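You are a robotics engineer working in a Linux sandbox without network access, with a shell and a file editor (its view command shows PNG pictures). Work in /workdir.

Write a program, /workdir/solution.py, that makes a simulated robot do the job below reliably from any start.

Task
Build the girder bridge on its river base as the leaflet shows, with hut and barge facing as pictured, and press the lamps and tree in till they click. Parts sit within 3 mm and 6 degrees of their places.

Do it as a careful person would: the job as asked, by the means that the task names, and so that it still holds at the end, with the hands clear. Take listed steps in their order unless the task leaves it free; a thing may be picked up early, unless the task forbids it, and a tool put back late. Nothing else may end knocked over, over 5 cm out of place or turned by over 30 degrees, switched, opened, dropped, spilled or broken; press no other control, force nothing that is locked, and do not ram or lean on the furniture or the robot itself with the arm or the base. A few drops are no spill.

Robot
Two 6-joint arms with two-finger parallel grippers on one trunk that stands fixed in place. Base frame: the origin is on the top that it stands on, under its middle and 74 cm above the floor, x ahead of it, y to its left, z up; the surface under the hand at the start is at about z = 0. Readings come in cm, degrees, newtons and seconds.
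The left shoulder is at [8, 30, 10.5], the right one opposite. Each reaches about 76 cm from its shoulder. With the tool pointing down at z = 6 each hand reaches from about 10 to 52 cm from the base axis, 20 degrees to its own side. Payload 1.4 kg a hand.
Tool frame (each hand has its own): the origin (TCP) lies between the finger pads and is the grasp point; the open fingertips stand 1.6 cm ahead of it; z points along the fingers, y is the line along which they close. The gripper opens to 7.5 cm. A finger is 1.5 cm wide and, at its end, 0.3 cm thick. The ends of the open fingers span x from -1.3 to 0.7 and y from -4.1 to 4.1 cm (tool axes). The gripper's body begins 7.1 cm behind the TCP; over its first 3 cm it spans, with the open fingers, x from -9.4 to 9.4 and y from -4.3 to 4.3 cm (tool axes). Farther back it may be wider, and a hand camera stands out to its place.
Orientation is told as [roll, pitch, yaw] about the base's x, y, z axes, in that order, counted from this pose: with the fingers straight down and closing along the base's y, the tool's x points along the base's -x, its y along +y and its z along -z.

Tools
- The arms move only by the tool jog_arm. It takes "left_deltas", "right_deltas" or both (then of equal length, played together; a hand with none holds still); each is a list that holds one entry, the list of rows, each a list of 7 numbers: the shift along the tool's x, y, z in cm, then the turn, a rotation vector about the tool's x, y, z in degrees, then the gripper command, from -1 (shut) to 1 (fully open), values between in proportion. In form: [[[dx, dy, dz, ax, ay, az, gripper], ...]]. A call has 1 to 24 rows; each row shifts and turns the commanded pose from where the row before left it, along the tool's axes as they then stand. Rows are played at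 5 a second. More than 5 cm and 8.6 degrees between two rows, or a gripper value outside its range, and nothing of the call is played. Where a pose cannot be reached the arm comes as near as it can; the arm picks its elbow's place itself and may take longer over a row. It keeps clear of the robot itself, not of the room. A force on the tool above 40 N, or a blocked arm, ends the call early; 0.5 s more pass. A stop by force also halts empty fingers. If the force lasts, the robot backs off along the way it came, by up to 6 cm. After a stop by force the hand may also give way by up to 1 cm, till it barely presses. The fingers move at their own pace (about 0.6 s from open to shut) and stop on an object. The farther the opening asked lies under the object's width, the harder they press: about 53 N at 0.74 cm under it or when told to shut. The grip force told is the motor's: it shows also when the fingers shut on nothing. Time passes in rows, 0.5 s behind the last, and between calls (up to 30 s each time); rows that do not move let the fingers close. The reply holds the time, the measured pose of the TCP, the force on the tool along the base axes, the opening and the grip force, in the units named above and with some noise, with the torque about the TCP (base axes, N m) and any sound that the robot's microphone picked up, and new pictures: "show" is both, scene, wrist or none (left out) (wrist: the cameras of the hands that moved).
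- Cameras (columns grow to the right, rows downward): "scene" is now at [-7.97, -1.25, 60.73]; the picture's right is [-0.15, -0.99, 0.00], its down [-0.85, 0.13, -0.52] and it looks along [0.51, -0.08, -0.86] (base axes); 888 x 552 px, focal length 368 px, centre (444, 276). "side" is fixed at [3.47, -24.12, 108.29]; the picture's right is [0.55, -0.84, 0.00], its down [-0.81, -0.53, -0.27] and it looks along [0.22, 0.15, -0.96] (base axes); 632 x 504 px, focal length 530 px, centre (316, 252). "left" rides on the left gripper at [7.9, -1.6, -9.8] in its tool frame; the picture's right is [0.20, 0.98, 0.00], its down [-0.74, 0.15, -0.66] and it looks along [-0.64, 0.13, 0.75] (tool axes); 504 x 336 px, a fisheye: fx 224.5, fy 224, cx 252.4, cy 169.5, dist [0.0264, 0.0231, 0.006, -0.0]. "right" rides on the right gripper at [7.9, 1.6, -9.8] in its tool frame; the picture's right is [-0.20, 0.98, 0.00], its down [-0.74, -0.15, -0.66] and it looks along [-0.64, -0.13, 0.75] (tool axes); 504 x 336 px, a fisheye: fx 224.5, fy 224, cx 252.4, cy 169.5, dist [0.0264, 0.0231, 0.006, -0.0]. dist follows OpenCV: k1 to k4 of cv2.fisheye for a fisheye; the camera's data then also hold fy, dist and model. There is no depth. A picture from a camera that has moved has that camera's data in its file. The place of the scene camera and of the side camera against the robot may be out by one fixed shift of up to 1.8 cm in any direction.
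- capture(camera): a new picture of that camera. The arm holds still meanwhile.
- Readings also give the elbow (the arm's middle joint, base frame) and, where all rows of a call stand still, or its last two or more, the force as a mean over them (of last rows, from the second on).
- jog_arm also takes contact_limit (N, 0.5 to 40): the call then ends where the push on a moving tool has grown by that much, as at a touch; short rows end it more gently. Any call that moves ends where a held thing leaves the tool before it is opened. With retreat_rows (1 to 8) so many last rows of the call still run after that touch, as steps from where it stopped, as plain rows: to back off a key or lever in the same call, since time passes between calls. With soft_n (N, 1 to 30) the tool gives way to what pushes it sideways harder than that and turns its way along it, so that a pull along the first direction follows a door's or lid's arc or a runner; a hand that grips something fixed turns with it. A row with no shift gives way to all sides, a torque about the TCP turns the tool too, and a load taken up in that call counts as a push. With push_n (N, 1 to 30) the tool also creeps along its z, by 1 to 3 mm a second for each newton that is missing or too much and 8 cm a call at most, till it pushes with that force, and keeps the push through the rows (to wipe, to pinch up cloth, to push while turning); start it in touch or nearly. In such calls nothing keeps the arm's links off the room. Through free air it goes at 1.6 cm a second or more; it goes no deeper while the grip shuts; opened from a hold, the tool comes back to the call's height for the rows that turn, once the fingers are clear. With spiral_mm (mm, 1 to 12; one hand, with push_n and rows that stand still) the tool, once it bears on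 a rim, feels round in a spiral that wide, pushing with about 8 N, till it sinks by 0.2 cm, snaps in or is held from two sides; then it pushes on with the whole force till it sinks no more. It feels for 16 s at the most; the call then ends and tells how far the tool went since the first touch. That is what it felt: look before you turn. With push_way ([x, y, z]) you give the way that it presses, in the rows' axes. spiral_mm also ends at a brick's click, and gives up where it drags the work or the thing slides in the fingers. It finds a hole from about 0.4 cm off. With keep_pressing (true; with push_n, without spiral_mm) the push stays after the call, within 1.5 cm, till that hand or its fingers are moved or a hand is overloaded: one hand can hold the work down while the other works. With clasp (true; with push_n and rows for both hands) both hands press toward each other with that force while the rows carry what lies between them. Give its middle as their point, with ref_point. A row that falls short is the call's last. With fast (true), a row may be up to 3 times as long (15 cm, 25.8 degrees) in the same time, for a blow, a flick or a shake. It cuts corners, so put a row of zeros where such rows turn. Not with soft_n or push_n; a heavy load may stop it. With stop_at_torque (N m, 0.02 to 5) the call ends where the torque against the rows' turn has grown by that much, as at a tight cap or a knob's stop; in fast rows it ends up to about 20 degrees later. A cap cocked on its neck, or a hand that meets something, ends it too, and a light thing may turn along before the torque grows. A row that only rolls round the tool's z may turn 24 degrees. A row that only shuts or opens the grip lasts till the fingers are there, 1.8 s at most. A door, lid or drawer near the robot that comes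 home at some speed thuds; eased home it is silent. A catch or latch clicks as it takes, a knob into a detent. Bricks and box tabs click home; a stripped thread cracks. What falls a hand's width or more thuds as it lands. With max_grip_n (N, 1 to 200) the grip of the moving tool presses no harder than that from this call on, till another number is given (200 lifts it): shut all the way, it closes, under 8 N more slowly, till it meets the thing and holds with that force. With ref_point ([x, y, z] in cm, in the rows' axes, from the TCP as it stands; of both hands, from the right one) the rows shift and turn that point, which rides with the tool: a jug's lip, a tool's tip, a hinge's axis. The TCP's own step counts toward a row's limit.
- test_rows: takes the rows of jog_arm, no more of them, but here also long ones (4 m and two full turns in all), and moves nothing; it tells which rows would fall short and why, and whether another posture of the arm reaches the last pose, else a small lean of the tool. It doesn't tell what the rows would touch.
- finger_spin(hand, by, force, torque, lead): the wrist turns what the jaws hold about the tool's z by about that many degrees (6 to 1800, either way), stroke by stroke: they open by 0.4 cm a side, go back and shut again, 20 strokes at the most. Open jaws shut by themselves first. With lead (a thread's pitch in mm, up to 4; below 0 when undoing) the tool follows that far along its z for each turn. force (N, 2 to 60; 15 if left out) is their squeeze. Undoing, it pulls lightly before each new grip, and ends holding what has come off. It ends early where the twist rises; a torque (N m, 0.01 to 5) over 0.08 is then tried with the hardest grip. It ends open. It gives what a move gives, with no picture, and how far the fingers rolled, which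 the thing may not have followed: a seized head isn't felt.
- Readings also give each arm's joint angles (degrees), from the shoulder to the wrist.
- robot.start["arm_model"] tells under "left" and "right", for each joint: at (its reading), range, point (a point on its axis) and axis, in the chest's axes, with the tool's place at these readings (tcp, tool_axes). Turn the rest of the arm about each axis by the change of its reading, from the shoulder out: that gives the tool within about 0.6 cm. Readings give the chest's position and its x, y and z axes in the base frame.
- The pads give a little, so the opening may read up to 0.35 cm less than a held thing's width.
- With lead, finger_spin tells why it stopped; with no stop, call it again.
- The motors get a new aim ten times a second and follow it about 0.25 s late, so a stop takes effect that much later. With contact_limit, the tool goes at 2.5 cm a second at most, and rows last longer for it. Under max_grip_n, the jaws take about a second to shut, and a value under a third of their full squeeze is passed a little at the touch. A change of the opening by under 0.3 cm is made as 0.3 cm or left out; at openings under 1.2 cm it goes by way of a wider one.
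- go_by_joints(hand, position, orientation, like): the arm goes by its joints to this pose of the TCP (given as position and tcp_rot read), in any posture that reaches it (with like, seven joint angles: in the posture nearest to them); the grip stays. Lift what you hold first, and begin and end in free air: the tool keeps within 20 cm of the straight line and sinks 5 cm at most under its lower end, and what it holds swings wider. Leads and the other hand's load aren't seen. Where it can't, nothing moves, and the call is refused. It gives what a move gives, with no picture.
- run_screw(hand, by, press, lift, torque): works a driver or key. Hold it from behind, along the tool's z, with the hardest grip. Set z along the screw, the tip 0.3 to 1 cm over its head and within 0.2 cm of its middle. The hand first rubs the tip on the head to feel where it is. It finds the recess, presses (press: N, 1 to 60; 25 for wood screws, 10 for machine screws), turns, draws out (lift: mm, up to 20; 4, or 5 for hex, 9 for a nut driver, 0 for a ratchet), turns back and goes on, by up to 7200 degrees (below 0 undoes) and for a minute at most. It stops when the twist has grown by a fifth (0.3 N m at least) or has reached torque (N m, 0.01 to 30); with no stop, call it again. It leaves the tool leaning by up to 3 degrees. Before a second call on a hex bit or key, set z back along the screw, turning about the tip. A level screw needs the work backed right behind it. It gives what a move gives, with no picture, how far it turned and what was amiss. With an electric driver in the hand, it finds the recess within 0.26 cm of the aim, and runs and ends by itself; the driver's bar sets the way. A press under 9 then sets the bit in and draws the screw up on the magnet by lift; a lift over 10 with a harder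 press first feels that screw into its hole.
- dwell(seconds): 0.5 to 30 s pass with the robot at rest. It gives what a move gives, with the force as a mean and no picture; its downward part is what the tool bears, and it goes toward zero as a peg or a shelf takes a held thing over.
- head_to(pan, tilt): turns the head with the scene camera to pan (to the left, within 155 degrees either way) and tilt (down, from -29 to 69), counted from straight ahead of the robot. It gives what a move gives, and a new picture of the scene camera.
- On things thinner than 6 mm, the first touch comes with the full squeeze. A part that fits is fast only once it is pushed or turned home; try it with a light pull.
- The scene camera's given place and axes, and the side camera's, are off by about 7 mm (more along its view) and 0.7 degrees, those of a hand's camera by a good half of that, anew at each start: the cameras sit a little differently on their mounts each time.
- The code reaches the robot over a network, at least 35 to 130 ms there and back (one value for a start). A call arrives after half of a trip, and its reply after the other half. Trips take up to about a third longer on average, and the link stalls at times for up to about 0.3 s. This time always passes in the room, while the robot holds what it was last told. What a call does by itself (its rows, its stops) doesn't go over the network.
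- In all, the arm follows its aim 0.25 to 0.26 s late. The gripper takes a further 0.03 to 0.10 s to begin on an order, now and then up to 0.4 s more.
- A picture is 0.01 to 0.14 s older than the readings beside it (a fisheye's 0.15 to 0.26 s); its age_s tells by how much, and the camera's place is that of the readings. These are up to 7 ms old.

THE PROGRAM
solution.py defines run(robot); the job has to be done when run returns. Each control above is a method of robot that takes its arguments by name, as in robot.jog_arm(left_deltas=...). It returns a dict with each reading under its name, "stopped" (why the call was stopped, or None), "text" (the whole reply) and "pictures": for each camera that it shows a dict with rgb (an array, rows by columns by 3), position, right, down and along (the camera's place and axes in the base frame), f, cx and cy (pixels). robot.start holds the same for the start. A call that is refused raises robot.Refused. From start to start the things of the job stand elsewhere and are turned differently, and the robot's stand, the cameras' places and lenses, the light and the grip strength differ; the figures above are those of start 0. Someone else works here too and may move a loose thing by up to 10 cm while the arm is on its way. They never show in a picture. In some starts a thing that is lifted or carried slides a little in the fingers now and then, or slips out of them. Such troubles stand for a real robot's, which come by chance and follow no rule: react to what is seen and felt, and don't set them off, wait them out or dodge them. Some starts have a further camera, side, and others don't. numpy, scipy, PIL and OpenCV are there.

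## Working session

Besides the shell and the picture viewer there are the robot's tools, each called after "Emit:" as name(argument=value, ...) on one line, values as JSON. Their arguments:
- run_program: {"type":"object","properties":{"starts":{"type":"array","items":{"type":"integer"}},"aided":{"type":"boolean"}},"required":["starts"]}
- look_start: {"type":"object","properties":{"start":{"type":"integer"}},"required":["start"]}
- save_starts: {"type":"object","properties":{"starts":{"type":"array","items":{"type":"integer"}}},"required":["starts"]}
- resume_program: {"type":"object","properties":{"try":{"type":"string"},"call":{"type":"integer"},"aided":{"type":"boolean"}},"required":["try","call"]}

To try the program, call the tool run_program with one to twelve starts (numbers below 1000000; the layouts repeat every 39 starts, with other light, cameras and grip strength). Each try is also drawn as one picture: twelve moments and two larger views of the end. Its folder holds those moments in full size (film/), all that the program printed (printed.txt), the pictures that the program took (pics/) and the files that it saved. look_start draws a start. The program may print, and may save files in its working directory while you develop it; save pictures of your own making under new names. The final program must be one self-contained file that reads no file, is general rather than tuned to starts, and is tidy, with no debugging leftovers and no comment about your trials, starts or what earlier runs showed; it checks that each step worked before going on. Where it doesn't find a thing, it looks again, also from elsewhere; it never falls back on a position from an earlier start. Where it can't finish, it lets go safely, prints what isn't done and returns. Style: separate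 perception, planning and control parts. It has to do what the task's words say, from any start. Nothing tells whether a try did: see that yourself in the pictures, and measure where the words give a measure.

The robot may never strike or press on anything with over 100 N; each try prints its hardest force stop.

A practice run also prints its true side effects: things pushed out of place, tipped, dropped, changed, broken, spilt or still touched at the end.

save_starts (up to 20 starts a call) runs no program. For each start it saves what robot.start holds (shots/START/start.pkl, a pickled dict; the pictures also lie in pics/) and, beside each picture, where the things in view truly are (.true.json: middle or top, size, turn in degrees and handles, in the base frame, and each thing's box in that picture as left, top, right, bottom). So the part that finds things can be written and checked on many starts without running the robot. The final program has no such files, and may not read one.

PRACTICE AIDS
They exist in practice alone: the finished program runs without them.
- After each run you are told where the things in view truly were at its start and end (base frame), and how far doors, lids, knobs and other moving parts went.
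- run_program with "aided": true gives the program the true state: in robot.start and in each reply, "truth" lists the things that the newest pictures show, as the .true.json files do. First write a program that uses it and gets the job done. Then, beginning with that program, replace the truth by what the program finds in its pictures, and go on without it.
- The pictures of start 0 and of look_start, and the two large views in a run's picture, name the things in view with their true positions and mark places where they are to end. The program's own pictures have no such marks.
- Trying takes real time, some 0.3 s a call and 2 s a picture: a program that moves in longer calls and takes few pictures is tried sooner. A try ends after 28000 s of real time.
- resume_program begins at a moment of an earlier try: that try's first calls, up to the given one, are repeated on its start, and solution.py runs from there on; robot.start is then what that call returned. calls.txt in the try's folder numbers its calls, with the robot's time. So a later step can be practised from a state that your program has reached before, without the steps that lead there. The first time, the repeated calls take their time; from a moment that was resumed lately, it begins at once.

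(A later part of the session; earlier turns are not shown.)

```bash
cd /workdir; cat src/b_kit.py src/c_arm.py src/c_world.py
```

```text
# ======================================================================================================
# The kit, the bench and the robot
# ======================================================================================================

# Each paint's colour on faces that look up and on faces that look sideways. "motley" is any colour at all.
PAINTS = dict(
    motley=((190, 183, 170), (170, 163, 150)), table=((168, 160, 142), (60, 60, 55)),
    board=((220, 180, 110), (74, 50, 20)), beech=((170, 112, 58), (58, 27, 5)),
    grass=((140, 155, 64), (40, 55, 20)), water=((70, 125, 145), (30, 50, 60)),
    plywood=((212, 182, 132), (70, 60, 40)), black=((32, 27, 22), (11, 8, 4)),
    ring=((150, 110, 30), (100, 70, 15)), brass=((215, 165, 65), (115, 70, 12)),
    concrete=((214, 198, 176), (118, 104, 82)), granite=((112, 103, 88), (66, 57, 44)),
    stone=((190, 164, 120), (95, 75, 45)), ballast=((120, 104, 84), (60, 55, 45)),
    sleeper=((52, 38, 28), (16, 10, 6)), rail=((200, 190, 165), (70, 55, 35)),
    brick=((178, 114, 84), (70, 36, 22)), steel=((155, 143, 126), (20, 16, 8)),
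    green=((58, 108, 54), (8, 30, 8)), blue=((48, 90, 162), (5, 16, 44)),
    slate=((78, 79, 83), (22, 20, 16)), planks=((222, 200, 155), (128, 104, 66)),
    yellow=((225, 175, 35), (140, 85, 8)), white=((235, 225, 210), (140, 130, 115)),
    fir=((55, 100, 45), (8, 24, 8)), bark=((80, 44, 22), (30, 12, 5)),
    glass=((200, 180, 110), (140, 114, 60)), finger=((56, 52, 48), (28, 24, 19)))
PAINT = {name: number for number, name in enumerate(PAINTS)}
COLOURS = np.array(list(PAINTS.values()), np.float32)

# The kit's frame has its origin on the table under the middle of the river base; the bridge runs along its y.
BOARD_TOP, RACK_TOP, BASE_TOP, SOCKET, PIN = 0.92, 1.73, 2.65, 0.8, 0.7
BRIDGE_X, FRONT_X, ABUTMENT_Y, PIER_Y, SPAN, SLOT_Y, HUT_Y = 2.8, -4.5, 17.3, 5.5, 11.0, 2.35, 16.5
CABLES_Y = -48
LAMP_HOLES, TREE_HOLE = ((-4.8, 11.2), (-4.8, -11.2)), (-4.5, -16.8)
RACK_SLOTS = [shift(-16.3 + 3.8 * n, 35.2, RACK_TOP - SOCKET) @ turn(2, 90 * DEG) for n in range(6)]
HOLDER_HOLES = [shift(-16.3 + 5.5 * n, 25.5, RACK_TOP - PIN) for n in range(3)]


def river_base():
    def socket(x, y, length, width):
        return block(about(x, length + 0.09), about(y, width + 0.09), (BASE_TOP - 0.73, BASE_TOP + 0.003),
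                     "black", "plywood")

    height = (BOARD_TOP, BASE_TOP)
    solids = [block(15, (9, 20), height, "black", "grass",
                    [socket(BRIDGE_X, ABUTMENT_Y, 5.6, 4.4), socket(FRONT_X, HUT_Y, 2.4, 3.4)]),
              block(15, (-20, -9), height, "black", "grass", [socket(BRIDGE_X, -ABUTMENT_Y, 5.6, 4.4)]),
              block(15, 18, height, "black", "water",
                    [socket(BRIDGE_X, y, 5.6, 3) for y in (PIER_Y, -PIER_Y)] + [socket(FRONT_X, 0, 2.2, 5.2)])]
    for place in (*LAMP_HOLES, TREE_HOLE):
        solids += [lathe([(0.7, BASE_TOP - 0.1), (0.7, BASE_TOP + 0.01)], "ring", place),
                   lathe([(0.35, BASE_TOP - 0.1), (0.35, BASE_TOP + 0.02)], "black", place)]
    shape = Shape(solids, [])
    shore = (np.abs(shape.edges[:, 0, 1]) == 9) & (shape.edges[:, 0, 1] == shape.edges[:, 1, 1])
    shape.edges, shape.edge_normals = shape.edges[~shore], shape.edge_normals[~shore]
    return shape


BASE = river_base()
TABLE = Shape([block((-47.9, 31.8), (-150, 55.7), (-20, 0), "table")])
BOARD = Shape([block((-21, 10), 84, (-5, BOARD_TOP), "board")])
RACKS = Shape([block((-17.72, 4.08), (31, 39.4), (BOARD_TOP, RACK_TOP), "beech"),
               block((-17.72, -3.8), (24.1, 26.9), (BOARD_TOP, RACK_TOP), "beech")])
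LEAFLET = Shape([block((0, 0.8), 42, (0, 30.3), "motley"), block((0.8, 4), 40, (0, 18), "motley")])
ROOM = Shape([block((32, 60), 400, (-80, 150), "motley"), block((5, 32), 400, (58, 70), "motley"),
              block((16, 31), (-150, -48), (0, 8), "motley"), block((16, 31), (-150, -54), (8, 17), "motley"),
              block((7.1, 16), (-150, -53), (0, 7.4), "motley"), block((12, 25), 42, (-5, 0.5), "motley")])
BENCH = [(BASE, np.eye(4)), (RACKS, np.eye(4)), (BOARD, np.eye(4)), (TABLE, np.eye(4)), (ROOM, np.eye(4)),
         (LEAFLET, shift(x=10.3) @ turn(1, 22 * DEG))]


def ground_height(x, y):
    """The height of table, board, racks or river base at places in the kit's frame."""
    height = np.zeros(np.shape(x))
    for low, high in (*BOARD.boxes, *RACKS.boxes, *BASE.boxes):
        height = np.where((x > low[0]) & (x < high[0]) & (y > low[1]) & (y < high[1]), high[2], height)
    return height


def peg(x, z):
    shank = lattice(about(x, 0.6), about(0, 0.6), (z, z + 0.65))
    return Solid(np.vstack([shank, lattice(about(x, 0.32), about(0, 0.32), [z + 0.8])]), "brass")


def track(ends, sleepers, z):
    return ([block(ends, about(y, 0.12), (z + 0.17, z + 0.42), "rail") for y in (-0.875, 0.875)]
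            + [block(about(x, 0.3), 2.9, (z, z + 0.17), "sleeper") for x in sleepers])


def girder(heights, paint):
    outline = [(-5.2, SOCKET), (5.2, SOCKET), *zip(np.linspace(-5.2, 5.2, len(heights)), heights)]
    return Shape([plinth(7, 0.4, SOCKET, paint), Solid([(x, y, z) for x, z in outline for y in (-0.35, 0.35)], paint)])


class Kind:
    """A sort of part, in a frame with the origin under the middle of its foot.

    turns is the number of turns about z that leave it the same. Each grip is the axis along which the fingers
    close, the width between them, a cost, and the points where the middle of the fingertips may be.
    """

    def __init__(self, name, shape, turns, grips, depth=SOCKET, lift=2.0):
        self.lift = lift
        self.name, self.shape, self.grips, self.depth, self.round = name, shape, grips, depth, turns > 2
        self.symmetries = turn(2, np.arange(turns) * 2 * math.pi / turns)
        middles = [(solid.points.min(axis=0) + solid.points.max(axis=0)) / 2 for solid in shape.solids]
        self.mass_centre = np.average(middles, axis=0, weights=[solid.volume for solid in shape.solids])
        self.rests, self.steady_rests = [], []
        self._find_rests()

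    def _find_rests(self):
        """Lists the poses in which it can lie on level ground, with its mass centre over the origin."""
        planes = ConvexHull(self.shape.points).equations
        heights = -(planes[:, :3] @ self.mass_centre + planes[:, 3])
        for down, height in sorted(zip(planes[:, :3], heights), key=lambda pair: pair[1]):
            cosines = planes[:, :3] @ down
            others = np.abs(cosines) < 0.9999
            margin = np.min((heights - height * cosines)[others] / np.sqrt(1 - cosines[others] ** 2)) / height
            twins = self.symmetries[:, :3, :3] @ down
            if (margin > 0.22 or down[2] < -0.999) and all((twins @ r[2, :3]).min() > -0.98 for r in self.rests):
                self.rests.append(self.levelled(shift(z=height) @ upright(-down) @ shift(*-self.mass_centre)))
                self.steady_rests += self.rests[-1:] * int(margin > 0.22)

    def levelled(self, pose):
        """The same pose, but a round part that lies is spun about its axis until its y is level."""
        lying = self.round and pose[2, 2] < 0.9
        return pose @ turn(2, math.atan2(pose[2, 1], pose[2, 0])) if lying else pose

    def settled(self, pose):
        """The pose in which it comes to rest if it is lowered on to the ground, tipping over any step."""
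        middle = apply(pose, self.mass_centre)
        points = apply(pose, self.shape.edges[:, :1] + np.diff(self.shape.edges, axis=1) * np.linspace(0, 1, 25)[:, None])
        points = points.reshape(-1, 3) - middle
        points = points[points[:, 2] < points[:, 2].min() + 0.8]
        tips = np.array([twist([0, 0, 0, size * math.cos(way), size * math.sin(way), 0])
                         for size in (0.4 * DEG, 2 * DEG) for way in np.arange(24) * 15 * DEG] + [np.eye(4)])
        tipped = shift(*middle)
        on_level_ground = np.ptp(ground_height(*apply(tipped, points).T[:2])) == 0
        for _ in range(30):
            trials = shift(*middle) @ tips[-1 if on_level_ground else 0:] @ frame(tipped[:3, :3])
            x, y, z = apply(trials, points).T
            rises = (ground_height(x, y) - z).max(axis=0)
            tipped = trials[rises.argmin()]
            if rises.min() > rises[-1] - 1e-4:
                break
        return shift(z=rises.min()) @ tipped @ shift(*-middle) @ pose

    def reversed(self, pose):
        """The pose with back and front exchanged."""
        return pose @ shift(*2 * self.shape.centre[:2]) @ turn(2, math.pi)

    def nearest_twin(self, pose, other):
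        """Of the poses that look the same as the first, the one that is turned most like the other."""
        if self.round:
            relative = inverse(pose) @ other
            return pose @ turn(2, math.atan2(relative[1, 0] - relative[0, 1], relative[0, 0] + relative[1, 1]))
        twins = pose @ self.symmetries
        return twins[angle_between(twins, other).argmin()]


FOOTING = Kind("footing", Shape([
    plinth(3, 5.6, 2.6, "granite", "concrete", [block(1.9, 4.3, (1.8, 2.603), "black", "granite")])]), 2,
    [(0, 3.0, 0, [(0, 0, 2.1), (0, 0, 1.4), (0, 1.9, 2.1)]), (1, 5.6, 0.1, [(0, 0, 2.1), (0, 0, 1.3)])])
ABUTMENT = Kind("abutment", Shape([
    plinth(4.4, 5.6, 6.44, "stone"), block(4.4, 5.6, (6.44, 6.8), "concrete"), peg(1.5, 6.8),
    block((-2.2, 0.7), 5.6, (6.8, 7.83), "stone", "ballast"), *track((-2.2, 0.7), np.linspace(-1.84, 0.34, 4), 7.83),
    *(block((-2.2, 0.7), about(y, 0.5), (7.83, 8.7), "stone", "concrete") for y in (-2.55, 2.55))], [6.8]), 1,
    [(0, 4.4, 0, [(0, 0, 5.4), (0, 0, 3.8), (0, 0, 2.2), (0, 2, 5.8), (0, -2, 5.8)]),
     (1, 5.6, 0, [(0, 0, 5.8), (0, 0, 4.0), (0, 0, 2.2)]), (1, 5.6, 1, [(-0.75, 0, 8)])])
PIER = Kind("pier", Shape([
    plinth(1.8, 4.2, 4.45, "brick"), block(2.8, 5, (4.45, 5), "concrete"), peg(0.7, 5), peg(-0.7, 5)], [4.45, 5]), 2,
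    [(0, 2.8, 0.6, [(0, y, 4.62) for y in (0, 1.2, 2, 2.4)]), (1, 5.0, 1, [(0, 0, 4.65), (0.4, 0, 4.65)]),
     (0, 1.8, 0, [(0, 1.2, 2.4), (0, 0, 1)]), (1, 4.2, 0, [(0.3, 0, 2.3), (0, 0, 1)])])
DECK = Kind("deck", Shape([
    block(10.9, 5.8, (0, 1), "steel", None,
          [block(about(x, 0.76), 0.7, (-0.003, 1.003), "steel") for x in (-4.8, 4.8)]
          + [block(7.1, about(y, 0.5), (-0.003, 1.003), "steel") for y in (-SLOT_Y, SLOT_Y)]),
    *track(10.9, np.linspace(-3.75, 3.75, 12), 1)], [1]), 2,
    [(1, 5.8, 0, [(x, 0, z) for x in (0, 3.5) for z in (0.95, 1.15, 0.3)]), (2, 1.42, 1, [(4.5, 0, 0.71)])],
    lift=3.0)
STRAIGHT = Kind("straight girder", girder([3, 3], "green"), 2,
                [(1, 0.7, 0, [(x, 0, 2.2) for x in (0, 2, 4.2)]), (2, 3.0, 1, [(2.5, 0.6, 1.5), (-2.5, 0.6, 1.5)])])
BOWED = Kind("bowed girder", girder(4.2 - 1.8 * np.linspace(-1, 1, 11) ** 2, "blue"), 2,
             [(1, 0.7, 0, [(0, 0, 2.9), (0, 0, 2.2), (2, 0, 2.2), (4.2, 0, 2)]), (2, 4.2, 1, [(0, 0.6, 2.1)])])
HUT = Kind("hut", Shape([
    plinth(3.4, 2.4, 0.8, "concrete"), block(3.4, 2.4, (0.8, 3.2), "planks"),
    Solid(np.vstack([lattice(about(0, 3.7), about(0, 2.7), [3.2]), lattice(about(0, 3.7), [0], [4.2])]), "slate"),
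    block((-1.2, -0.3), (-1.22, -1.1), (0.8, 2.9), "sleeper"), block((0.3, 1.3), (-1.22, -1.1), (1.87, 2.8), "slate")],
    [3.2]), 1,
    [(0, 3.7, 0, [(0, 0, 3.1), (0, 0.4, 3.3), (0, -0.4, 3.3)]), (1, 2.7, 1, [(0, 0, 2.7)]),
     (0, 3.4, 0, [(0, 0, 1), (0, 0.5, 2.1), (0, -0.5, 2.1)]), (1, 2.44, 0, [(0, 0, 1), (0.9, 0, 2.1), (-0.9, 0, 2.1)])])
BARGE = Kind("barge", Shape([
    plinth(5.2, 2.2, 0.8, "black"), block((-2.6, -1), 1.6, (1.76, 3), "white"),
    Solid(np.vstack([lattice((-2.9, 2.4), about(0, 2.2), (0.8, 1.75)), lattice([3.6], [0], (0.8, 1.75))]), "yellow"),
    block((-0.6, 2.1), 1.5, (1.7, 1.95), "black"), block((-1.1, -0.98), 1.2, (2.3, 2.7), "black")], [1.76]), 1,
    [(1, 2.2, 0, [(0, 0, 1.85), (0, 0, 2.05), (0, 0, 1.2), (-2, 0, 1.85)]),
     (0, 1.62, 0.5, [(-1.79, 0, 2.9), (-1.79, 0, 3.1)]), (2, 3.0, 1, [(-1.8, 0.3, 1.5), (-1.8, -0.3, 1.5)])])
LAMP = Kind("lamp", Shape([
    lathe([(0.2, 0), (0.33, 0.15), (0.33, PIN)], "brass"), lathe([(0.68, PIN), (0.68, 1.95)], "black"),
    lathe([(0.12, 1.95), (0.12, 6.15)], "black"), lathe([(0.18, 6.15), (0.4, 6.93)], "glass"),
    lathe([(0.46, 6.93), (0.03, 7.4)], "black")], [PIN, 1.95, 6.15]), 24,
    [(1, 1.38, 0, [(0, 0, 1.75), (0, 0, 1.95), (0.35, 0, 1.7)])], PIN)
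TREE = Kind("tree", Shape([
    lathe([(0.2, 0), (0.33, 0.15), (0.33, PIN)], "brass"), lathe([(0.68, PIN), (0.68, 3.2)], "bark"),
    *(lathe([(1.59 - 0.263 * n, 3.2 + 1.07 * n), (0.02, min(5.4 + 1.07 * n, 8.35))], "fir") for n in range(4))]), 24,
    [(1, 3.22, 0.5, [(0, 0, 3.0)]), (1, 1.38, 0, [(0, 0, 1.4), (0, 0, 2.0)])], PIN)
GIRDERS = (STRAIGHT, BOWED)
KINDS = (FOOTING, ABUTMENT, PIER, DECK, STRAIGHT, BOWED, BARGE, HUT, LAMP, TREE)


class Seat:
    """A place in the finished model: the leaflet's step, what goes there, where, and the seats that carry it."""

    def __init__(self, step, kind, name, place, yaw_deg, hosts=()):
        self.step, self.kind, self.hosts = step, kind, hosts
        self.name, self.pose = f"{name} {kind.name}".strip(), shift(*place) @ turn(2, yaw_deg * DEG)


def leaflet_seats():
    """The hut's door faces the front, and the barge's bow points to the right."""
    floor, sides = BASE_TOP - SOCKET, (("left", 1), ("right", -1))
    footings = [Seat(2, FOOTING, name, (BRIDGE_X, side * PIER_Y, floor), 90) for name, side in sides]
    abutments = [Seat(3, ABUTMENT, name, (BRIDGE_X, side * ABUTMENT_Y, floor), -90 * side) for name, side in sides]
    piers = [Seat(4, PIER, name, (BRIDGE_X, side * PIER_Y, floor + 1.8), 90, [footing])
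             for (name, side), footing in zip(sides, footings)]
    bearers = [abutments[0], *piers, abutments[1]]
    seats = footings + abutments + piers
    for number, name in enumerate(("left", "middle", "right")):
        y = (1 - number) * SPAN
        deck = Seat(5, DECK, name, (BRIDGE_X, y, floor + 6.8), 90, bearers[number:number + 2])
        step, kind = (7, BOWED) if name == "middle" else (6, STRAIGHT)
        seats += [deck] + [Seat(step, kind, f"{edge} {name}", (BRIDGE_X + x, y, floor + 7), 90, [deck])
                           for edge, x in (("rear", SLOT_Y), ("front", -SLOT_Y))]
    seats += [Seat(8, BARGE, "", (FRONT_X, 0, floor), -90), Seat(8, HUT, "", (FRONT_X, HUT_Y, floor), -90)]
    seats += [Seat(9, LAMP, name, (*hole, BASE_TOP - PIN), 0) for (name, _), hole in zip(sides, LAMP_HOLES)]
    return sorted(seats + [Seat(9, TREE, "", (*TREE_HOLE, BASE_TOP - PIN), 0)], key=lambda seat: seat.step)


SEATS = leaflet_seats()

# Sections through a finger from its tip back: z, x of its rear edge, and its inner and outer face beyond the gap.
FINGER_SECTIONS = np.array([(1.55, -0.45, 0.01, 0.27), (0.5, -1.46, 0.01, 0.48), (-1, -2.83, 0.08, 0.73),
                            (-2.1, -3.82, 0.15, 1.17), (-3.2, -4.92, 0.22, 1.64), (-4.3, -7.6, 0.6, 2.3),
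                            (-4.7, -9.4, 0.7, 2.45), (-7, -9.4, 0.7, 2.45)])
FINGER_FRONT, FINGERTIP, WIDEST = 0.61, np.array([-0.1, 0, 0.75]), 7.5


def finger(side):
    rings = [[(x, side * y, z) for x in (FINGER_FRONT, rear) for y in faces] for z, rear, *faces in FINGER_SECTIONS]
    shape = Shape([Solid(front + back, "finger") for front, back in itertools.pairwise(rings)])
    heights = shape.edges[:, :, 2]
    outline = (heights.min(axis=1) > -3.3) & ((np.ptp(heights, axis=1) > 0.1) | (heights[:, 0] > 1))
    shape.edges, shape.edge_normals = shape.edges[outline], shape.edge_normals[outline]
    return shape


def casing(*boxes):
    return Shape([block(*box, "motley") for box in boxes])


FINGERS = (finger(1), finger(-1))
LINKS = (casing(((-3.8, 5.5), 9, (-4.5, 3.5))),
         casing((6, 6.4, (3, 23)), (6.8, 9.6, (20, 29.8))),
         casing(((-8.8, 2), 9.6, (-3, 8)), ((-8.8, -3), 6.6, (8, 27.6))),
         casing(((-3, 3), 8, (-3, 3)), ((-9.6, -2), 6.4, (0, 10.6))),
         casing((6, 6, (-3.5, 8.2))),
         casing(((-9.5, 0.7), 8.6, (-8.7, -6.9)), ((-9.5, -6), 3, (-11, -8.7)), ((-2, 8), 4, (-12.4, -11))))
CAMERA = casing((2.4, 2.4, (-2.4, -0.05)))
BARRED = (casing(*(((1.5, 10.5), about(y, 22.4), (-5, 6.9)) for y in (-30, 30))), casing((9, 7.4, (-4.5, 23))))
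ARM_SHAPES = (*LINKS, CAMERA, *FINGERS)
ARM_FOOT = casing((7.4, 20, (-5, 0.5)), (7.6, 7.6, (0, 6)))
TRUNK = [(casing((10.6, 10.6, (-5, 2)), (7.6, 8, (2, 11))), np.eye(4)),
         (casing((4.5, 4.5, (0, 46))), shift(z=10) @ turn(1, -19 * DEG))]
class Arm:
    """Kinematics of one arm, with a model of how far it truly is from what its motors tell.

    The error model is a shift and turn of the arm's foot, an offset and a sag for each joint, and a shift and
    turn of the camera on its mount. It is learned from pictures of the base and of the arm's own fingers.
    """

    UPPER, FORE, KINK, WRIST = 26.4, math.hypot(24.5, 6), math.atan2(6, 24.5), 7.4
    TOOL = np.array([4.4, 0, 16.63])
    MASSES = ((1, (0, 0, 13.2), 1.2), (2, (-3, 0, 12.2), 1.0), (3, (0, 0, 2.2), 0.45), (4, (0, 0, 0), 0.4),
              (5, (-4, 0, -10), 0.8))
    FOOT, OFFSET, SAG, MOUNT = slice(0, 6), slice(6, 12), slice(12, 18), slice(18, 24)
    USUAL = np.concatenate([[0, 0, 0, 0, -DEG, 0], np.array([0, 0.6, -0.6, 0, 0, 0]) * DEG,
                            np.array([0, 0.035, 0.09, 0.25, 0.95, 1.0]) * DEG, np.zeros(6)])
    SPREAD = np.concatenate([[1.2, 1.2, 0.3], np.array([0.3, 0.4, 0.5]) * DEG,
                             np.array([0.8, 0.5, 0.5, 2, 2.5, 2]) * DEG,
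                             np.array([0.01, 0.02, 0.06, 0.1, 0.3, 1.0]) * DEG, [0.4] * 3, [0.5 * DEG] * 3])

    def __init__(self, hand, told_mount):
        self.hand, self.side, self.told_mount = hand, 1 if hand == "left" else -1, told_mount
        self.stand, self.parked = np.eye(4), np.array([85 * self.side, 12, 70, 70, 0, 0]) * DEG
        self.joints, self.gap, self.load, self.hold = np.zeros(6), WIDEST, None, np.eye(4)
        self.foot = shift(5.98, 30 * self.side + 0.01, 10.5)
        self.low = np.array([-173 if hand == "left" else -148, -88, 30, -88, -88, -118]) * DEG
        self.high = np.array([148 if hand == "left" else 173, 118, 175, 88, 88, 118]) * DEG
        self.errors = self.USUAL.copy()
        self.sightings, self.finger_sightings = [], []
        self.covariance = np.diag(self.SPREAD ** 2)

    def told_links(self, joints):
        """The frames of the six links, the last one being the tool's, for one or many sets of joint angles."""
        q = np.moveaxis(np.asarray(joints, float), -1, 0)
        steps = (turn(2, q[0]), shift(x=2) @ turn(1, q[1]), shift(z=self.UPPER) @ turn(1, q[2]),
                 shift(-6, 0, 24.5) @ turn(1, q[3]), shift(z=self.WRIST) @ turn(0, q[4]),
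                 turn(2, q[5]) @ shift(*self.TOOL))
        return np.stack(list(itertools.accumulate(steps, np.matmul, initial=self.foot))[1:], axis=-3)

    def told_tool(self, joints):
        return self.told_links(joints)[..., 5, :, :]

    def told_joints(self, tool):
        """Inverse kinematics for one or many poses; not-a-number where the pose is too far."""
        rotation = tool[..., :3, :3]
        centre = tool[..., :3, 3] - rotation @ self.TOOL - self.foot[:3, 3]
        swing = np.arctan2(centre[..., 1], centre[..., 0])
        local = turn(2, -swing)[..., :3, :3] @ rotation
        lean = -np.arcsin(np.clip(local[..., 1, 2], -1, 1))
        pitch = np.arctan2(local[..., 0, 2], local[..., 2, 2]) % (2 * math.pi)
        rest = (turn(0, -lean) @ turn(1, -pitch))[..., :3, :3] @ local
        out = np.hypot(centre[..., 0], centre[..., 1]) - 2 - self.WRIST * np.sin(pitch)
        up = centre[..., 2] - self.WRIST * np.cos(pitch)
        cosine = (out ** 2 + up ** 2 - self.UPPER ** 2 - self.FORE ** 2) / (2 * self.UPPER * self.FORE)
        elbow = np.arccos(np.where(np.abs(cosine) < 1, cosine, np.nan))
        shoulder = np.arctan2(out, up) - np.arctan2(self.FORE * np.sin(elbow), self.UPPER + self.FORE * cosine)
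        return np.stack([swing, shoulder, elbow + self.KINK, pitch - shoulder - elbow - self.KINK, lean,
                         np.arctan2(rest[..., 1, 0], rest[..., 0, 0])], axis=-1)

    def _slack(self, joints, errors):
        """True minus told joint angles."""
        links = self.told_links(joints)
        torque, weight, moment = np.zeros(np.shape(joints)), 0.0, 0.0
        for number, place, mass in self.MASSES[::-1]:
            link = links[..., number, :3, :]
            weight, moment = weight + 0.098 * mass, moment + 0.098 * mass * (link @ (*place, 1))
            lever, axis = moment - weight * link[..., 3], link[..., (2, 1, 1, 1, 0, 2)[number]]
            torque[..., number] = lever[..., 0] * axis[..., 1] - lever[..., 1] * axis[..., 0]
        return errors[self.OFFSET] + errors[self.SAG] * torque

    def _stand(self, errors):
        return self.stand @ self.foot @ twist(errors[self.FOOT]) @ inverse(self.foot)

    def links(self, joints, errors=None):
        """Where the links truly are at these told joint angles."""
        errors = self.errors if errors is None else errors
        return self._stand(errors) @ self.told_links(joints + self._slack(joints, errors))

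    @property
    def tool(self):
        return self.links(self.joints)[5]

    def frames(self, joints, gap):
        """The poses of the links, the camera, the two fingers and the load for many sets of joint angles.

        Two more follow: where, seen from the hand, the robot takes its own base and this arm's upper link to be.
        """
        links, told = self.links(joints), self.told_links(joints)
        believed = links[:, 5:] @ inverse(told[:, 5:])
        riders = links[:, 5:] @ np.array([self.mount, np.eye(4), np.eye(4), self.hold])
        riders[:, 1:3, :3, 3] += riders[:, 1:3, :3, 1] * np.reshape(gap, (-1, 1, 1)) * [[0.5], [-0.5]]
        return np.concatenate([links, riders, believed, believed @ told[:, 1:2]], axis=1)

    def bodies(self, joints=None):
        return list(zip(ARM_SHAPES, self.frames(np.array([self.joints if joints is None else joints]), self.gap)[0]))

    def joints_for(self, tool):
        """The told joint angles at which the tool truly has this pose."""
        true = self.told_joints(inverse(self._stand(self.errors)) @ tool)
        return true - self._slack(true - self.errors[self.OFFSET], self.errors)

    def leeway(self, joints):
        """The angle left to the nearest joint limit, or to where the wrist comes over the first joint's axis."""
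        slants = np.cumsum(joints[..., 1:4], axis=-1) - (0, self.KINK, 0)
        off_axis = (np.sin(slants) @ (self.UPPER, self.FORE, self.WRIST) - 3) / self.FORE
        to_limit = np.minimum(joints - self.low, self.high - joints).min(axis=-1)
        return np.nan_to_num(np.minimum(to_limit, off_axis), nan=-1.0)

    @property
    def mount(self):
        return self.told_mount @ twist(self.errors[self.MOUNT])

    def _camera(self, joints, errors):
        return self.links(joints, errors)[..., 5, :, :] @ self.told_mount @ twist(errors[self.MOUNT])

    def _camera_slopes(self, joints):
        """The camera poses, and how they move in their own axes with each error."""
        poses = self._camera(joints, self.errors)
        moved = [small_twist(inverse(poses) @ self._camera(joints, self.errors + step)) / 1e-5
                 for step in np.eye(len(self.errors)) * 1e-5]
        return poses, np.stack(moved, axis=-1)

    def camera_doubt(self):
        """The covariance of the camera's present pose in its own axes."""
        slopes = self._camera_slopes(self.joints)[1]
        return slopes @ self.covariance @ slopes.T + doubt_of(0.05, 0.1)

    def learn_camera(self, seen_pose, information):
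        """Takes in where a picture shows the camera to be; information is in the camera's axes."""
        weight = np.linalg.inv(np.linalg.inv(information / 2 + np.eye(6) * 1e-3) + doubt_of(0.04, 0.06))
        self.sightings = [old for old in self.sightings if np.abs(old[0] - self.joints).max() > 4 * DEG]
        self.sightings.append((self.joints, seen_pose, weight))
        self._solve()

    def learn_mount(self, seen_mount, information):
        """Takes in where a picture shows the camera to sit against the fingers."""
        weight = np.linalg.inv(np.linalg.inv(information / 4 + np.eye(6) * 1e-3) + doubt_of(0.06, 0.15))
        self.finger_sightings.append((untwist(inverse(self.told_mount) @ seen_mount), weight))
        self._solve()

    def _solve(self):
        """Robust least squares over all sightings."""
        for _ in range(6):
            terms = [(np.eye(24)[self.MOUNT], seen - self.errors[self.MOUNT], weight)
                     for seen, weight in self.finger_sightings]
            if self.sightings:
                joints, seen, weights = (np.array(column) for column in zip(*self.sightings))
                poses, slopes = self._camera_slopes(joints)
                terms += zip(slopes, small_twist(inverse(poses) @ seen), weights)
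            information, pull = np.diag(self.SPREAD ** -2), (self.USUAL - self.errors) / self.SPREAD ** 2
            for slopes, miss, weight in terms:
                weighted = slopes.T @ weight / math.sqrt(1 + miss @ weight @ miss / 12)
                information, pull = information + weighted @ slopes, pull + weighted @ miss
            self.covariance = np.linalg.inv(information)
            step = self.covariance @ pull
            self.errors = self.errors + step
            if step @ pull < 0.3:
                break



class Part:
    """A part that has been sighted. It is sure once a close look has confirmed it.

    slack is how far off its pose may be, seat where it has been built in, clarity how well the head's camera last
    saw it, and views are the close looks that it has had while in doubt.
    """

    def __init__(self, kind, pose):
        self.kind, self.pose, self.clarity = kind, pose, 0.0
        self.question()

    def question(self):
        self.sure, self.slack, self.seat, self.views = False, 1.0, None, []

    def settle_in(self, seat):
        self.pose, self.seat, self.slack = seat.pose, seat, 0.05

    @property
    def centre(self):
        return apply(self.pose, self.kind.shape.centre)


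class World:
    """All that is known of the room.

    stand is the robot's base frame, and head what turns the told pose of the head's camera into its true one.
    While parts are sought (wary), all the air just above the table counts as taken.
    """

    LOW_AIR = casing((300, 300, (0, 10)))

    def __init__(self, arms):
        self.arms, self.parts, self.wary = arms, [], True
        self.stand, self.head = np.eye(4), None

    def place_robot(self, stand):
        self.stand = stand
        for arm in self.arms:
            arm.stand = stand

    def fixtures(self):
        trunk = self.stand @ shift(*np.mean([arm.errors[:2] for arm in self.arms], axis=0))
        return (BENCH + [(shape, trunk @ pose) for shape, pose in TRUNK]
                + [(ARM_FOOT, self.stand @ shift(*arm.foot[:2, 3] + arm.errors[:2])) for arm in self.arms])

    def bodies(self, without=()):
        """Everything that shows in pictures, but for the given arms, parts and shapes."""
        return ([body for arm in self.arms if arm not in without for body in arm.bodies() if body[0] not in without]
                + [(part.kind.shape, part.pose) for part in self.parts if part not in without]
                + [body for body in self.fixtures() if body[0] not in without])

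    def obstacles(self, without=(), parked=False):
        """Everything that an arm can run into, as (shape, pose, padding), with the arms as they are or parked."""
        return ([(*body, 0.0) for body in self.fixtures() + [(self.LOW_AIR, np.eye(4))] * self.wary if body[0] not in without]
                + [(*body, 0.5) for arm in self.arms if arm not in without
                   for body in arm.bodies(arm.parked if parked else None)]
                + [(part.kind.shape, part.pose, part.slack) for part in self.parts if part not in without])

    def loose(self, kind=None):
        return [part for part in self.parts if part.sure and part.seat is None and kind in (None, part.kind)]

    def doubtful(self):
        return [part for part in self.parts if not part.sure]

    def seated(self, seat):
        return next((part for part in self.parts if part.seat is seat), None)

    def holder(self, part):
        return next((arm for arm in self.arms if arm.load is part), None)

    def vacant(self, slot, but_for=()):
        return all(distance(part.pose[:3, 3], slot[:3, 3]) > 1.8 for part in self.parts if part not in but_for)

    def missing(self):
        """The kinds of which fewer are sure than the bridge needs."""
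        sure = [part.kind for part in self.parts if part.sure]
        return [kind for kind in KINDS if sure.count(kind) < sum(seat.kind is kind for seat in SEATS)]
```

```bash
cd /workdir; cat src/d_view.py src/k_build.py
```

```text
# ======================================================================================================
# Perception
# ======================================================================================================

class View:
    """One picture with its lens and the pose from which it was taken."""

    OPPONENT = np.array([[0.58, 0.58, 0.58], [1.2, -1.2, 0.0], [0.7, 0.7, -1.4]], np.float32)

    def __init__(self, picture):
        self.rgb = np.asarray(picture["rgb"], np.uint8)
        self.size = np.array(self.rgb.shape[1::-1])
        self.focal = np.array([picture["f"], picture.get("fy", picture["f"])], float)
        self.middle = np.array([picture["cx"], picture["cy"]], float) - 0.5
        self.fisheye = picture.get("model") == "fisheye"
        self.angles = np.linspace(0, 1.5, 1500)
        if self.fisheye:
            self.radii = self.angles * np.polyval([*picture["dist"][3::-1], 1], self.angles ** 2)
        else:
            self.radii = np.tan(self.angles)
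        left, _, right = np.linalg.svd(np.array([picture["right"], picture["down"], picture["along"]], float).T)
        self.pose, self.doubt = frame(left @ right, picture["position"]), doubt_of(1.2, 0.8)
        self.kit, self.anchored = np.eye(4), False

    @property
    def eye(self):
        return self.pose[:3, 3]

    def project(self, points):
        local = (points - self.eye) @ self.pose[:3, :3]
        off_axis = np.hypot(local[..., 0], local[..., 1]) + 1e-9
        radius = np.interp(np.arctan2(off_axis, local[..., 2]), self.angles, self.radii)
        return local[..., :2] * (radius / off_axis)[..., None] * self.focal + self.middle

    def rays(self, pixels):
        flat = (pixels - self.middle) / self.focal
        radius = np.hypot(flat[..., 0], flat[..., 1]) + 1e-9
        angle = np.interp(radius, self.radii, self.angles)
        local = np.concatenate([flat * (np.sin(angle) / radius)[..., None], np.cos(angle)[..., None]], axis=-1)
        return local @ self.pose[:3, :3].T

    def covers(self, pixels, margin=3.0):
        inside = np.all((pixels > margin) & (pixels < self.size - 1 - margin), axis=-1)
        if self.fisheye:
            inside &= np.linalg.norm(pixels - self.middle, axis=-1) < self.size[0] / 2 - margin
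        return inside

    def sample(self, pixels, blur=0.0):
        image = self.rgb.astype(np.float32)
        if blur > 0:
            image = cv2.GaussianBlur(image, (0, 0), blur)
        return cv2.remap(image, pixels.astype(np.float32), None, cv2.INTER_CUBIC, borderMode=cv2.BORDER_REPLICATE)


def shade(paint, upward):
    """The colour that a paint is expected to have on a face of that slope."""
    light = np.clip(upward, 0, 1)[..., None] ** 0.8
    return COLOURS[paint, 0] * light + COLOURS[paint, 1] * (1 - light)


class Edges:
    """The visible edges of one body in one view, and how well the picture matches each at offsets across it."""

    TAPS, REACH = 10, 16
    SMOOTH = cv2.getGaussianKernel(7, 1.35).T.astype(np.float32)

    def __init__(self, view, shape, pose, others, coarseness=1.0, most=420):
        self.step = 0.5 * coarseness
        bodies = shape.bodies(pose) + others
        self.members = len(bodies) - len(others)
        local, along = self._spread(view, shape, pose, bodies, coarseness, most)
        self.count = len(local)
        if not self.count:
            return
        pixels = view.project(apply(pose, local))
        tangent = unit(view.project(apply(pose, local + 0.01 * along)) - pixels)
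        normal = np.stack([-tangent[:, 1], tangent[:, 0]], axis=1)
        expected, usable = self._expect(view, bodies, pixels, normal)
        self.count = int(usable.sum())
        if not self.count:
            return
        self.source, self.share = self.source[usable], self.share[usable]
        local, self.pixels, self.normal = local[usable], pixels[usable], normal[usable]
        self.match = self._compare(view, expected[usable], tangent[usable], coarseness)
        moved = view.project(apply(pose, local[:, None] + 0.01 * np.eye(3))) - self.pixels[:, None]
        slope = np.einsum("nij,nj->ni", moved, self.normal) / 0.01
        self.jacobian = np.hstack([slope, np.cross(local, slope)])
        self.weight = 1 / (1 + np.bincount(self.source)[self.source] / 14)

    def _spread(self, view, shape, pose, bodies, coarseness, most):
        """Points evenly spread over the edges that the camera can see."""
        sight = apply(inverse(pose), view.eye) - shape.edges.mean(axis=1)
        facing = np.einsum("nij,nj->ni", shape.edge_normals, sight) >= 0
        sharp = np.einsum("ni,ni->n", shape.edge_normals[:, 0], shape.edge_normals[:, 1]) < 0.8
        along = shape.edges[:, 1] - shape.edges[:, 0]
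        length = np.linalg.norm(np.cross(along, sight), axis=1) / np.sum(sight ** 2, axis=1) * view.focal[0]
        length = np.minimum(length, 900) * (facing.any(axis=1) & (sharp | ~facing.all(axis=1)))
        counts = np.floor(length / (3.0 * coarseness) + 0.4).astype(int)
        source = np.repeat(np.arange(len(counts)), counts)
        share = (np.arange(len(source)) - (np.cumsum(counts) - counts)[source] + 0.5) / counts[source]
        local = shape.edges[source, 0] + share[:, None] * along[source]
        points = apply(pose, local)
        keep = np.flatnonzero(view.covers(view.project(points), 3 * coarseness))
        sight = points[keep] - view.eye
        distance = np.linalg.norm(sight, axis=1)
        keep = keep[cast(bodies, view.eye, sight / distance[:, None])[0] * (distance - 0.03) < 1]
        self.thinning = max(len(keep) / most, 1)
        if len(keep) > most:
            keep = keep[np.linspace(0, len(keep) - 1, most).astype(int)]
        self.source, self.share = source[keep], share[keep]
        return local[keep], unit(along[source[keep]])

    def _expect(self, view, bodies, pixels, normal):
        """The colour steps that the body's own edges should make along a short line across each point."""
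        across = (np.arange(self.TAPS) - (self.TAPS - 1) / 2) * self.step
        rays = view.rays(pixels[:, None] + across[:, None] * normal[:, None]).reshape(-1, 3)
        nearness, owner, paint, facing = cast(bodies, view.eye, rays)
        nearness, owner, paint, upward = (a.reshape(-1, self.TAPS) for a in (nearness, owner, paint, facing[:, 2]))
        own = (owner >= 0) & (owner < self.members)
        steps = np.diff(shade(paint, upward) @ View.OPPONENT.T, axis=1)
        distance = 1 / (nearness + 1e-6) - 0.25 * own
        steps *= np.where(distance[:, 1:] < distance[:, :-1], own[:, 1:], own[:, :-1])[..., None]
        usable = np.linalg.norm(steps[:, self.TAPS // 2 - 1], axis=1) > 22
        padded = np.pad(steps, ((0, 0), (1, 1), (0, 0))).astype(np.float32)
        return cv2.filter2D(padded, -1, self.SMOOTH, borderType=cv2.BORDER_CONSTANT), usable

    def _compare(self, view, expected, tangent, coarseness):
        """The match at each offset. A step between other colours, as shadows make them, counts for less."""
        width = expected.shape[1]
        half = self.REACH + (width + 1) // 2
        across = (np.arange(2 * half) - half + 0.5) * self.step
        lines = self.pixels[:, None] + across[:, None] * self.normal[:, None]
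        sideways = np.array([-1.0, 0, 1.0])[:, None, None, None] * coarseness * tangent[:, None]
        colours = view.sample((lines + sideways).reshape(-1, 2 * half, 2), 0.55 * math.sqrt(coarseness ** 2 - 1))
        steps = np.diff(colours.reshape(3, -1, 2 * half, 3).mean(axis=0) @ View.OPPONENT.T, axis=1)
        taper = np.hanning(width + 4)[2:-2].astype(np.float32)
        windows = np.lib.stride_tricks.sliding_window_view
        product = np.einsum("nocw,nwc->no", windows(steps, width, axis=1), expected * taper[:, None])
        seen = windows(np.sum(steps ** 2, axis=2), width, axis=1) @ taper
        wanted = (np.sum(expected ** 2, axis=2) @ taper)[:, None]
        as_painted = np.maximum(product / np.sqrt(wanted * (seen + 25 + 0.05 * wanted)), 0) ** 2
        bump = np.pad(self.SMOOTH[0], 2)
        any_step = np.sum((windows(steps, width, axis=1) @ (bump * taper)) ** 2, axis=2) / (bump ** 2 @ taper)
        return as_painted + 0.6 * np.maximum(any_step / (seen + 25) - as_painted, 0)

    def score(self, twists, blur):
        """How well the picture agrees with each of many small moves of the body."""
        table = cv2.GaussianBlur(self.match, (0, 1), blur) * (1 + blur / 2.5) ** 0.8 if blur else self.match
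        table = np.pad(table, ((0, 0), (1, 1)), constant_values=0.1)
        offsets = (twists @ self.jacobian.T / self.step + self.REACH + 1.5).astype(int)
        return table.ravel()[np.clip(offsets, 0, table.shape[1] - 1) + np.arange(self.count) * table.shape[1]] @ self.weight

    def peaks(self, move):
        """For each point: the offset in pixels of the nearest matching edge, and how far it is to be trusted."""
        aim = self.jacobian @ move / self.step + self.REACH
        before, here, after = self.match[:, :-2], self.match[:, 1:-1], self.match[:, 2:]
        bend = np.minimum(before + after - 2 * here, -1e-6)
        place = np.arange(1, 2 * self.REACH) + np.clip((before - after) / (2 * bend), -1, 1)
        trust = ((here >= before) & (here > after)) * here / (1 + ((place - aim[:, None]) / 1.8) ** 2) ** 2
        rows, best = np.arange(self.count), trust.argmax(axis=1)
        return (place[rows, best] - self.REACH) * self.step, trust[rows, best]


class Fit:
    """A body's pose fitted to its edges in some views, starting from a guess and that guess's covariance.

    sights are (view, other bodies) pairs. The result has pose, information (what the pictures alone tell,
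    in the body's axes), covariance, quality (0 to 1) and support (the number of edge points).
    """

    PIXEL_NOISE = 0.5

    def __init__(self, shape, guess, doubt, sights, levels=(1.0, 1.0), start=None, most=420):
        self.pose = guess if start is None else start
        self.information, self.covariance, self.quality, self.support = np.zeros((6, 6)), doubt, 0.0, 0
        self.pull = np.zeros(6)
        stiffness = np.linalg.inv(doubt)
        for number, level in enumerate(levels):
            found = [Edges(view, shape, self.pose, others, level, most) for view, others in sights]
            self.edges = [edges for edges in found if edges.count]
            self.support = sum(edges.count * edges.thinning for edges in self.edges)
            if self.support < 6:
                self.quality = 0.0
                continue
            home = untwist(inverse(self.pose) @ guess)
            searching = number == 0 or level != levels[number - 1]
            move = self._search(home, doubt * 0.3 ** number, stiffness) if searching else np.zeros(6)
            self.pose = self.pose @ twist(self._settle(move, home, stiffness))

    def _search(self, home, doubt, stiffness):
        """A narrowing random search for the move that suits the pictures best."""
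        mean, spread = np.zeros(6), doubt
        for blur in (3.0, 2.2, 1.5, 1.0, 0.6):
            moves = mean + RANDOM.standard_normal((260, 6)) @ np.linalg.cholesky(spread).T
            moves[0], moves[1] = mean, 0
            scores = sum(edges.score(moves, blur) for edges in self.edges)
            scores -= 0.25 * np.sum((moves - home) @ stiffness * (moves - home), axis=1)
            best = moves[np.argsort(-scores)[:16]]
            mean = best[:5].mean(axis=0)
            spread = (best - mean).T @ (best - mean) / len(best) + 0.02 * spread
        return best[0]

    def _settle(self, move, home, stiffness):
        """Robust least squares on the nearest matching edges."""
        for _ in range(5):
            information, pull, agreement, total = np.zeros((6, 6)), np.zeros(6), 0.0, 0.0
            for edges in self.edges:
                offsets, trust = edges.peaks(move)
                weighted = edges.jacobian.T * (trust * edges.weight / (2 * edges.step * self.PIXEL_NOISE) ** 2)
                information, pull = information + weighted @ edges.jacobian, pull + weighted @ offsets
                agreement, total = agreement + trust @ edges.weight, total + edges.weight.sum()
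            self.covariance = np.linalg.inv(information + stiffness)
            move = self.covariance @ (pull + stiffness @ home)
        self.information, self.pull, self.quality = information, pull - information @ move, agreement / total
        return move


class Builder:
    """Fills the seats in the leaflet's order, and goes on from whatever a setback has left."""

    TRIES_PER_SEAT, TIME_LIMIT = 12, 6000

    def __init__(self, robot):
        self.rig = Rig(robot)
        self.world, self.surveyor, self.handler = self.rig.world, Surveyor(self.rig), Handler(self.rig)
        self.shunned, self.tries, self.unseen = [], dict.fromkeys(SEATS, 0), 0

    def build(self):
        self.surveyor.get_bearings()
        self.fill_seats()
        self.surveyor.review()
        self.fill_seats()

    def fill_seats(self):
        while (seat := self.next_seat()) and self.rig.reply["time_s"] < self.TIME_LIMIT:
            self.tries[seat] += 1
            try:
                self.fill(seat)
            except Setback as setback:
                print(f"{seat.name}: {setback}")

    def next_seat(self):
        return next((seat for seat in SEATS if not self.world.seated(seat) and self.tries[seat] < self.TRIES_PER_SEAT
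                     and all(self.world.seated(host) for host in seat.hosts)), None)

    def held_part(self):
        """The part that a hand still holds, if any. One that has left the fingers is put in doubt."""
        for arm in self.world.arms:
            if arm.load:
                part, arm.load = arm.load, None
                self.rig.play(arm, still=2)
                if arm.gap > 0.12:
                    arm.load = part
                    self.unseen = 0 if refit_held(self.world, arm, self.rig.look(arm)) else self.unseen + 1
                    return part
                part.pose = part.kind.settled(part.pose)
                part.question()
        self.unseen = 0
        return None

    def fill(self, seat):
        """Brings a part to the seat, or does what has to be done first."""
        world, held = self.world, self.held_part()
        if held:
            return self.go_on_with(held, seat)
        self.surveyor.update()
        parts = world.loose(seat.kind)
        for part in in_the_way(world, seat):
            if part not in parts:
                return self.execute(plan_setting_aside(world, part, self.shunned, [seat.pose[:3, 3]]))
            if lies_at(part.kind, part.pose, seat.pose, 0.6) and not part.kind.round and self.surveyor.inspect(part, seat):
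                return part.settle_in(seat)
            parts = [part]
        transfer = plan_transfer(world, seat, parts, self.shunned)
        if transfer:
            return self.execute(transfer, seat)
        self.tries[seat] += 1 if parts else 3
        if not parts:
            raise Setback("the part is not to be found")
        crowded = [seat.pose[:3, 3], *(part.centre for part in parts)]
        return self.execute(plan_clearing(world, crowded, parts, self.shunned))

    def go_on_with(self, held, seat):
        """Brings a part that is in a hand to the seat if it can, or else puts it down."""
        if self.unseen < 2:
            transfer = held.kind is seat.kind and plan_transfer(self.world, seat, [held], self.shunned)
            if transfer:
                return self.execute(transfer, seat)
            transfer = plan_setting_aside(self.world, held, self.shunned)
            if transfer:
                return self.execute(transfer)
        return self.handler.release(self.world.holder(held))

    def execute(self, transfer, seat=None):
        if not transfer:
            raise Setback("there is no way to bring the part there")
        part, giving = transfer.part, None
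        for number, stance in enumerate(transfer.chain):
            try:
                if number % 2 == 0:
                    if stance:
                        self.handler.take(part, stance, giving)
                    giving = None
                elif stance.in_air:
                    self.handler.carry(stance, 0)
                    giving = stance
                else:
                    final = seat if stance is transfer.chain[-1] else None
                    self.handler.put(stance, final)
                    self.confirm(part, final, self.rig.look(stance.arm))
            except Setback:
                self.shunned.append((stance.arm, stance.tool))
                raise

    def confirm(self, part, seat, view):
        """Checks that a part that has been let go rests where it should. Lamps and tree have clicked by now."""
        if seat and (part.kind.round or self.surveyor.inspect(part, seat, view)):
            part.settle_in(seat)
        elif seat or not refit_resting(self.world, part, view):
            part.question()
            raise Setback(f"the {part.kind.name} does not rest where it was put")

    def withdraw(self):
        """Puts down what is still in a hand, and parks both arms."""
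        for _ in range(3):
            try:
                held = self.held_part()
                if held:
                    self.handler.release(self.world.holder(held))
                return self.rig.make_way(None)
            except Setback as setback:
                print(f"withdrawing: {setback}")


def run(robot):
    builder = Builder(robot)
    try:
        builder.build()
    except Setback as setback:
        print(f"Stopped: {setback}")
    builder.withdraw()
    undone = [seat.name for seat in SEATS if not builder.world.seated(seat)]
    print("Not done: " + ", ".join(undone) if undone else "The bridge is built.")
```

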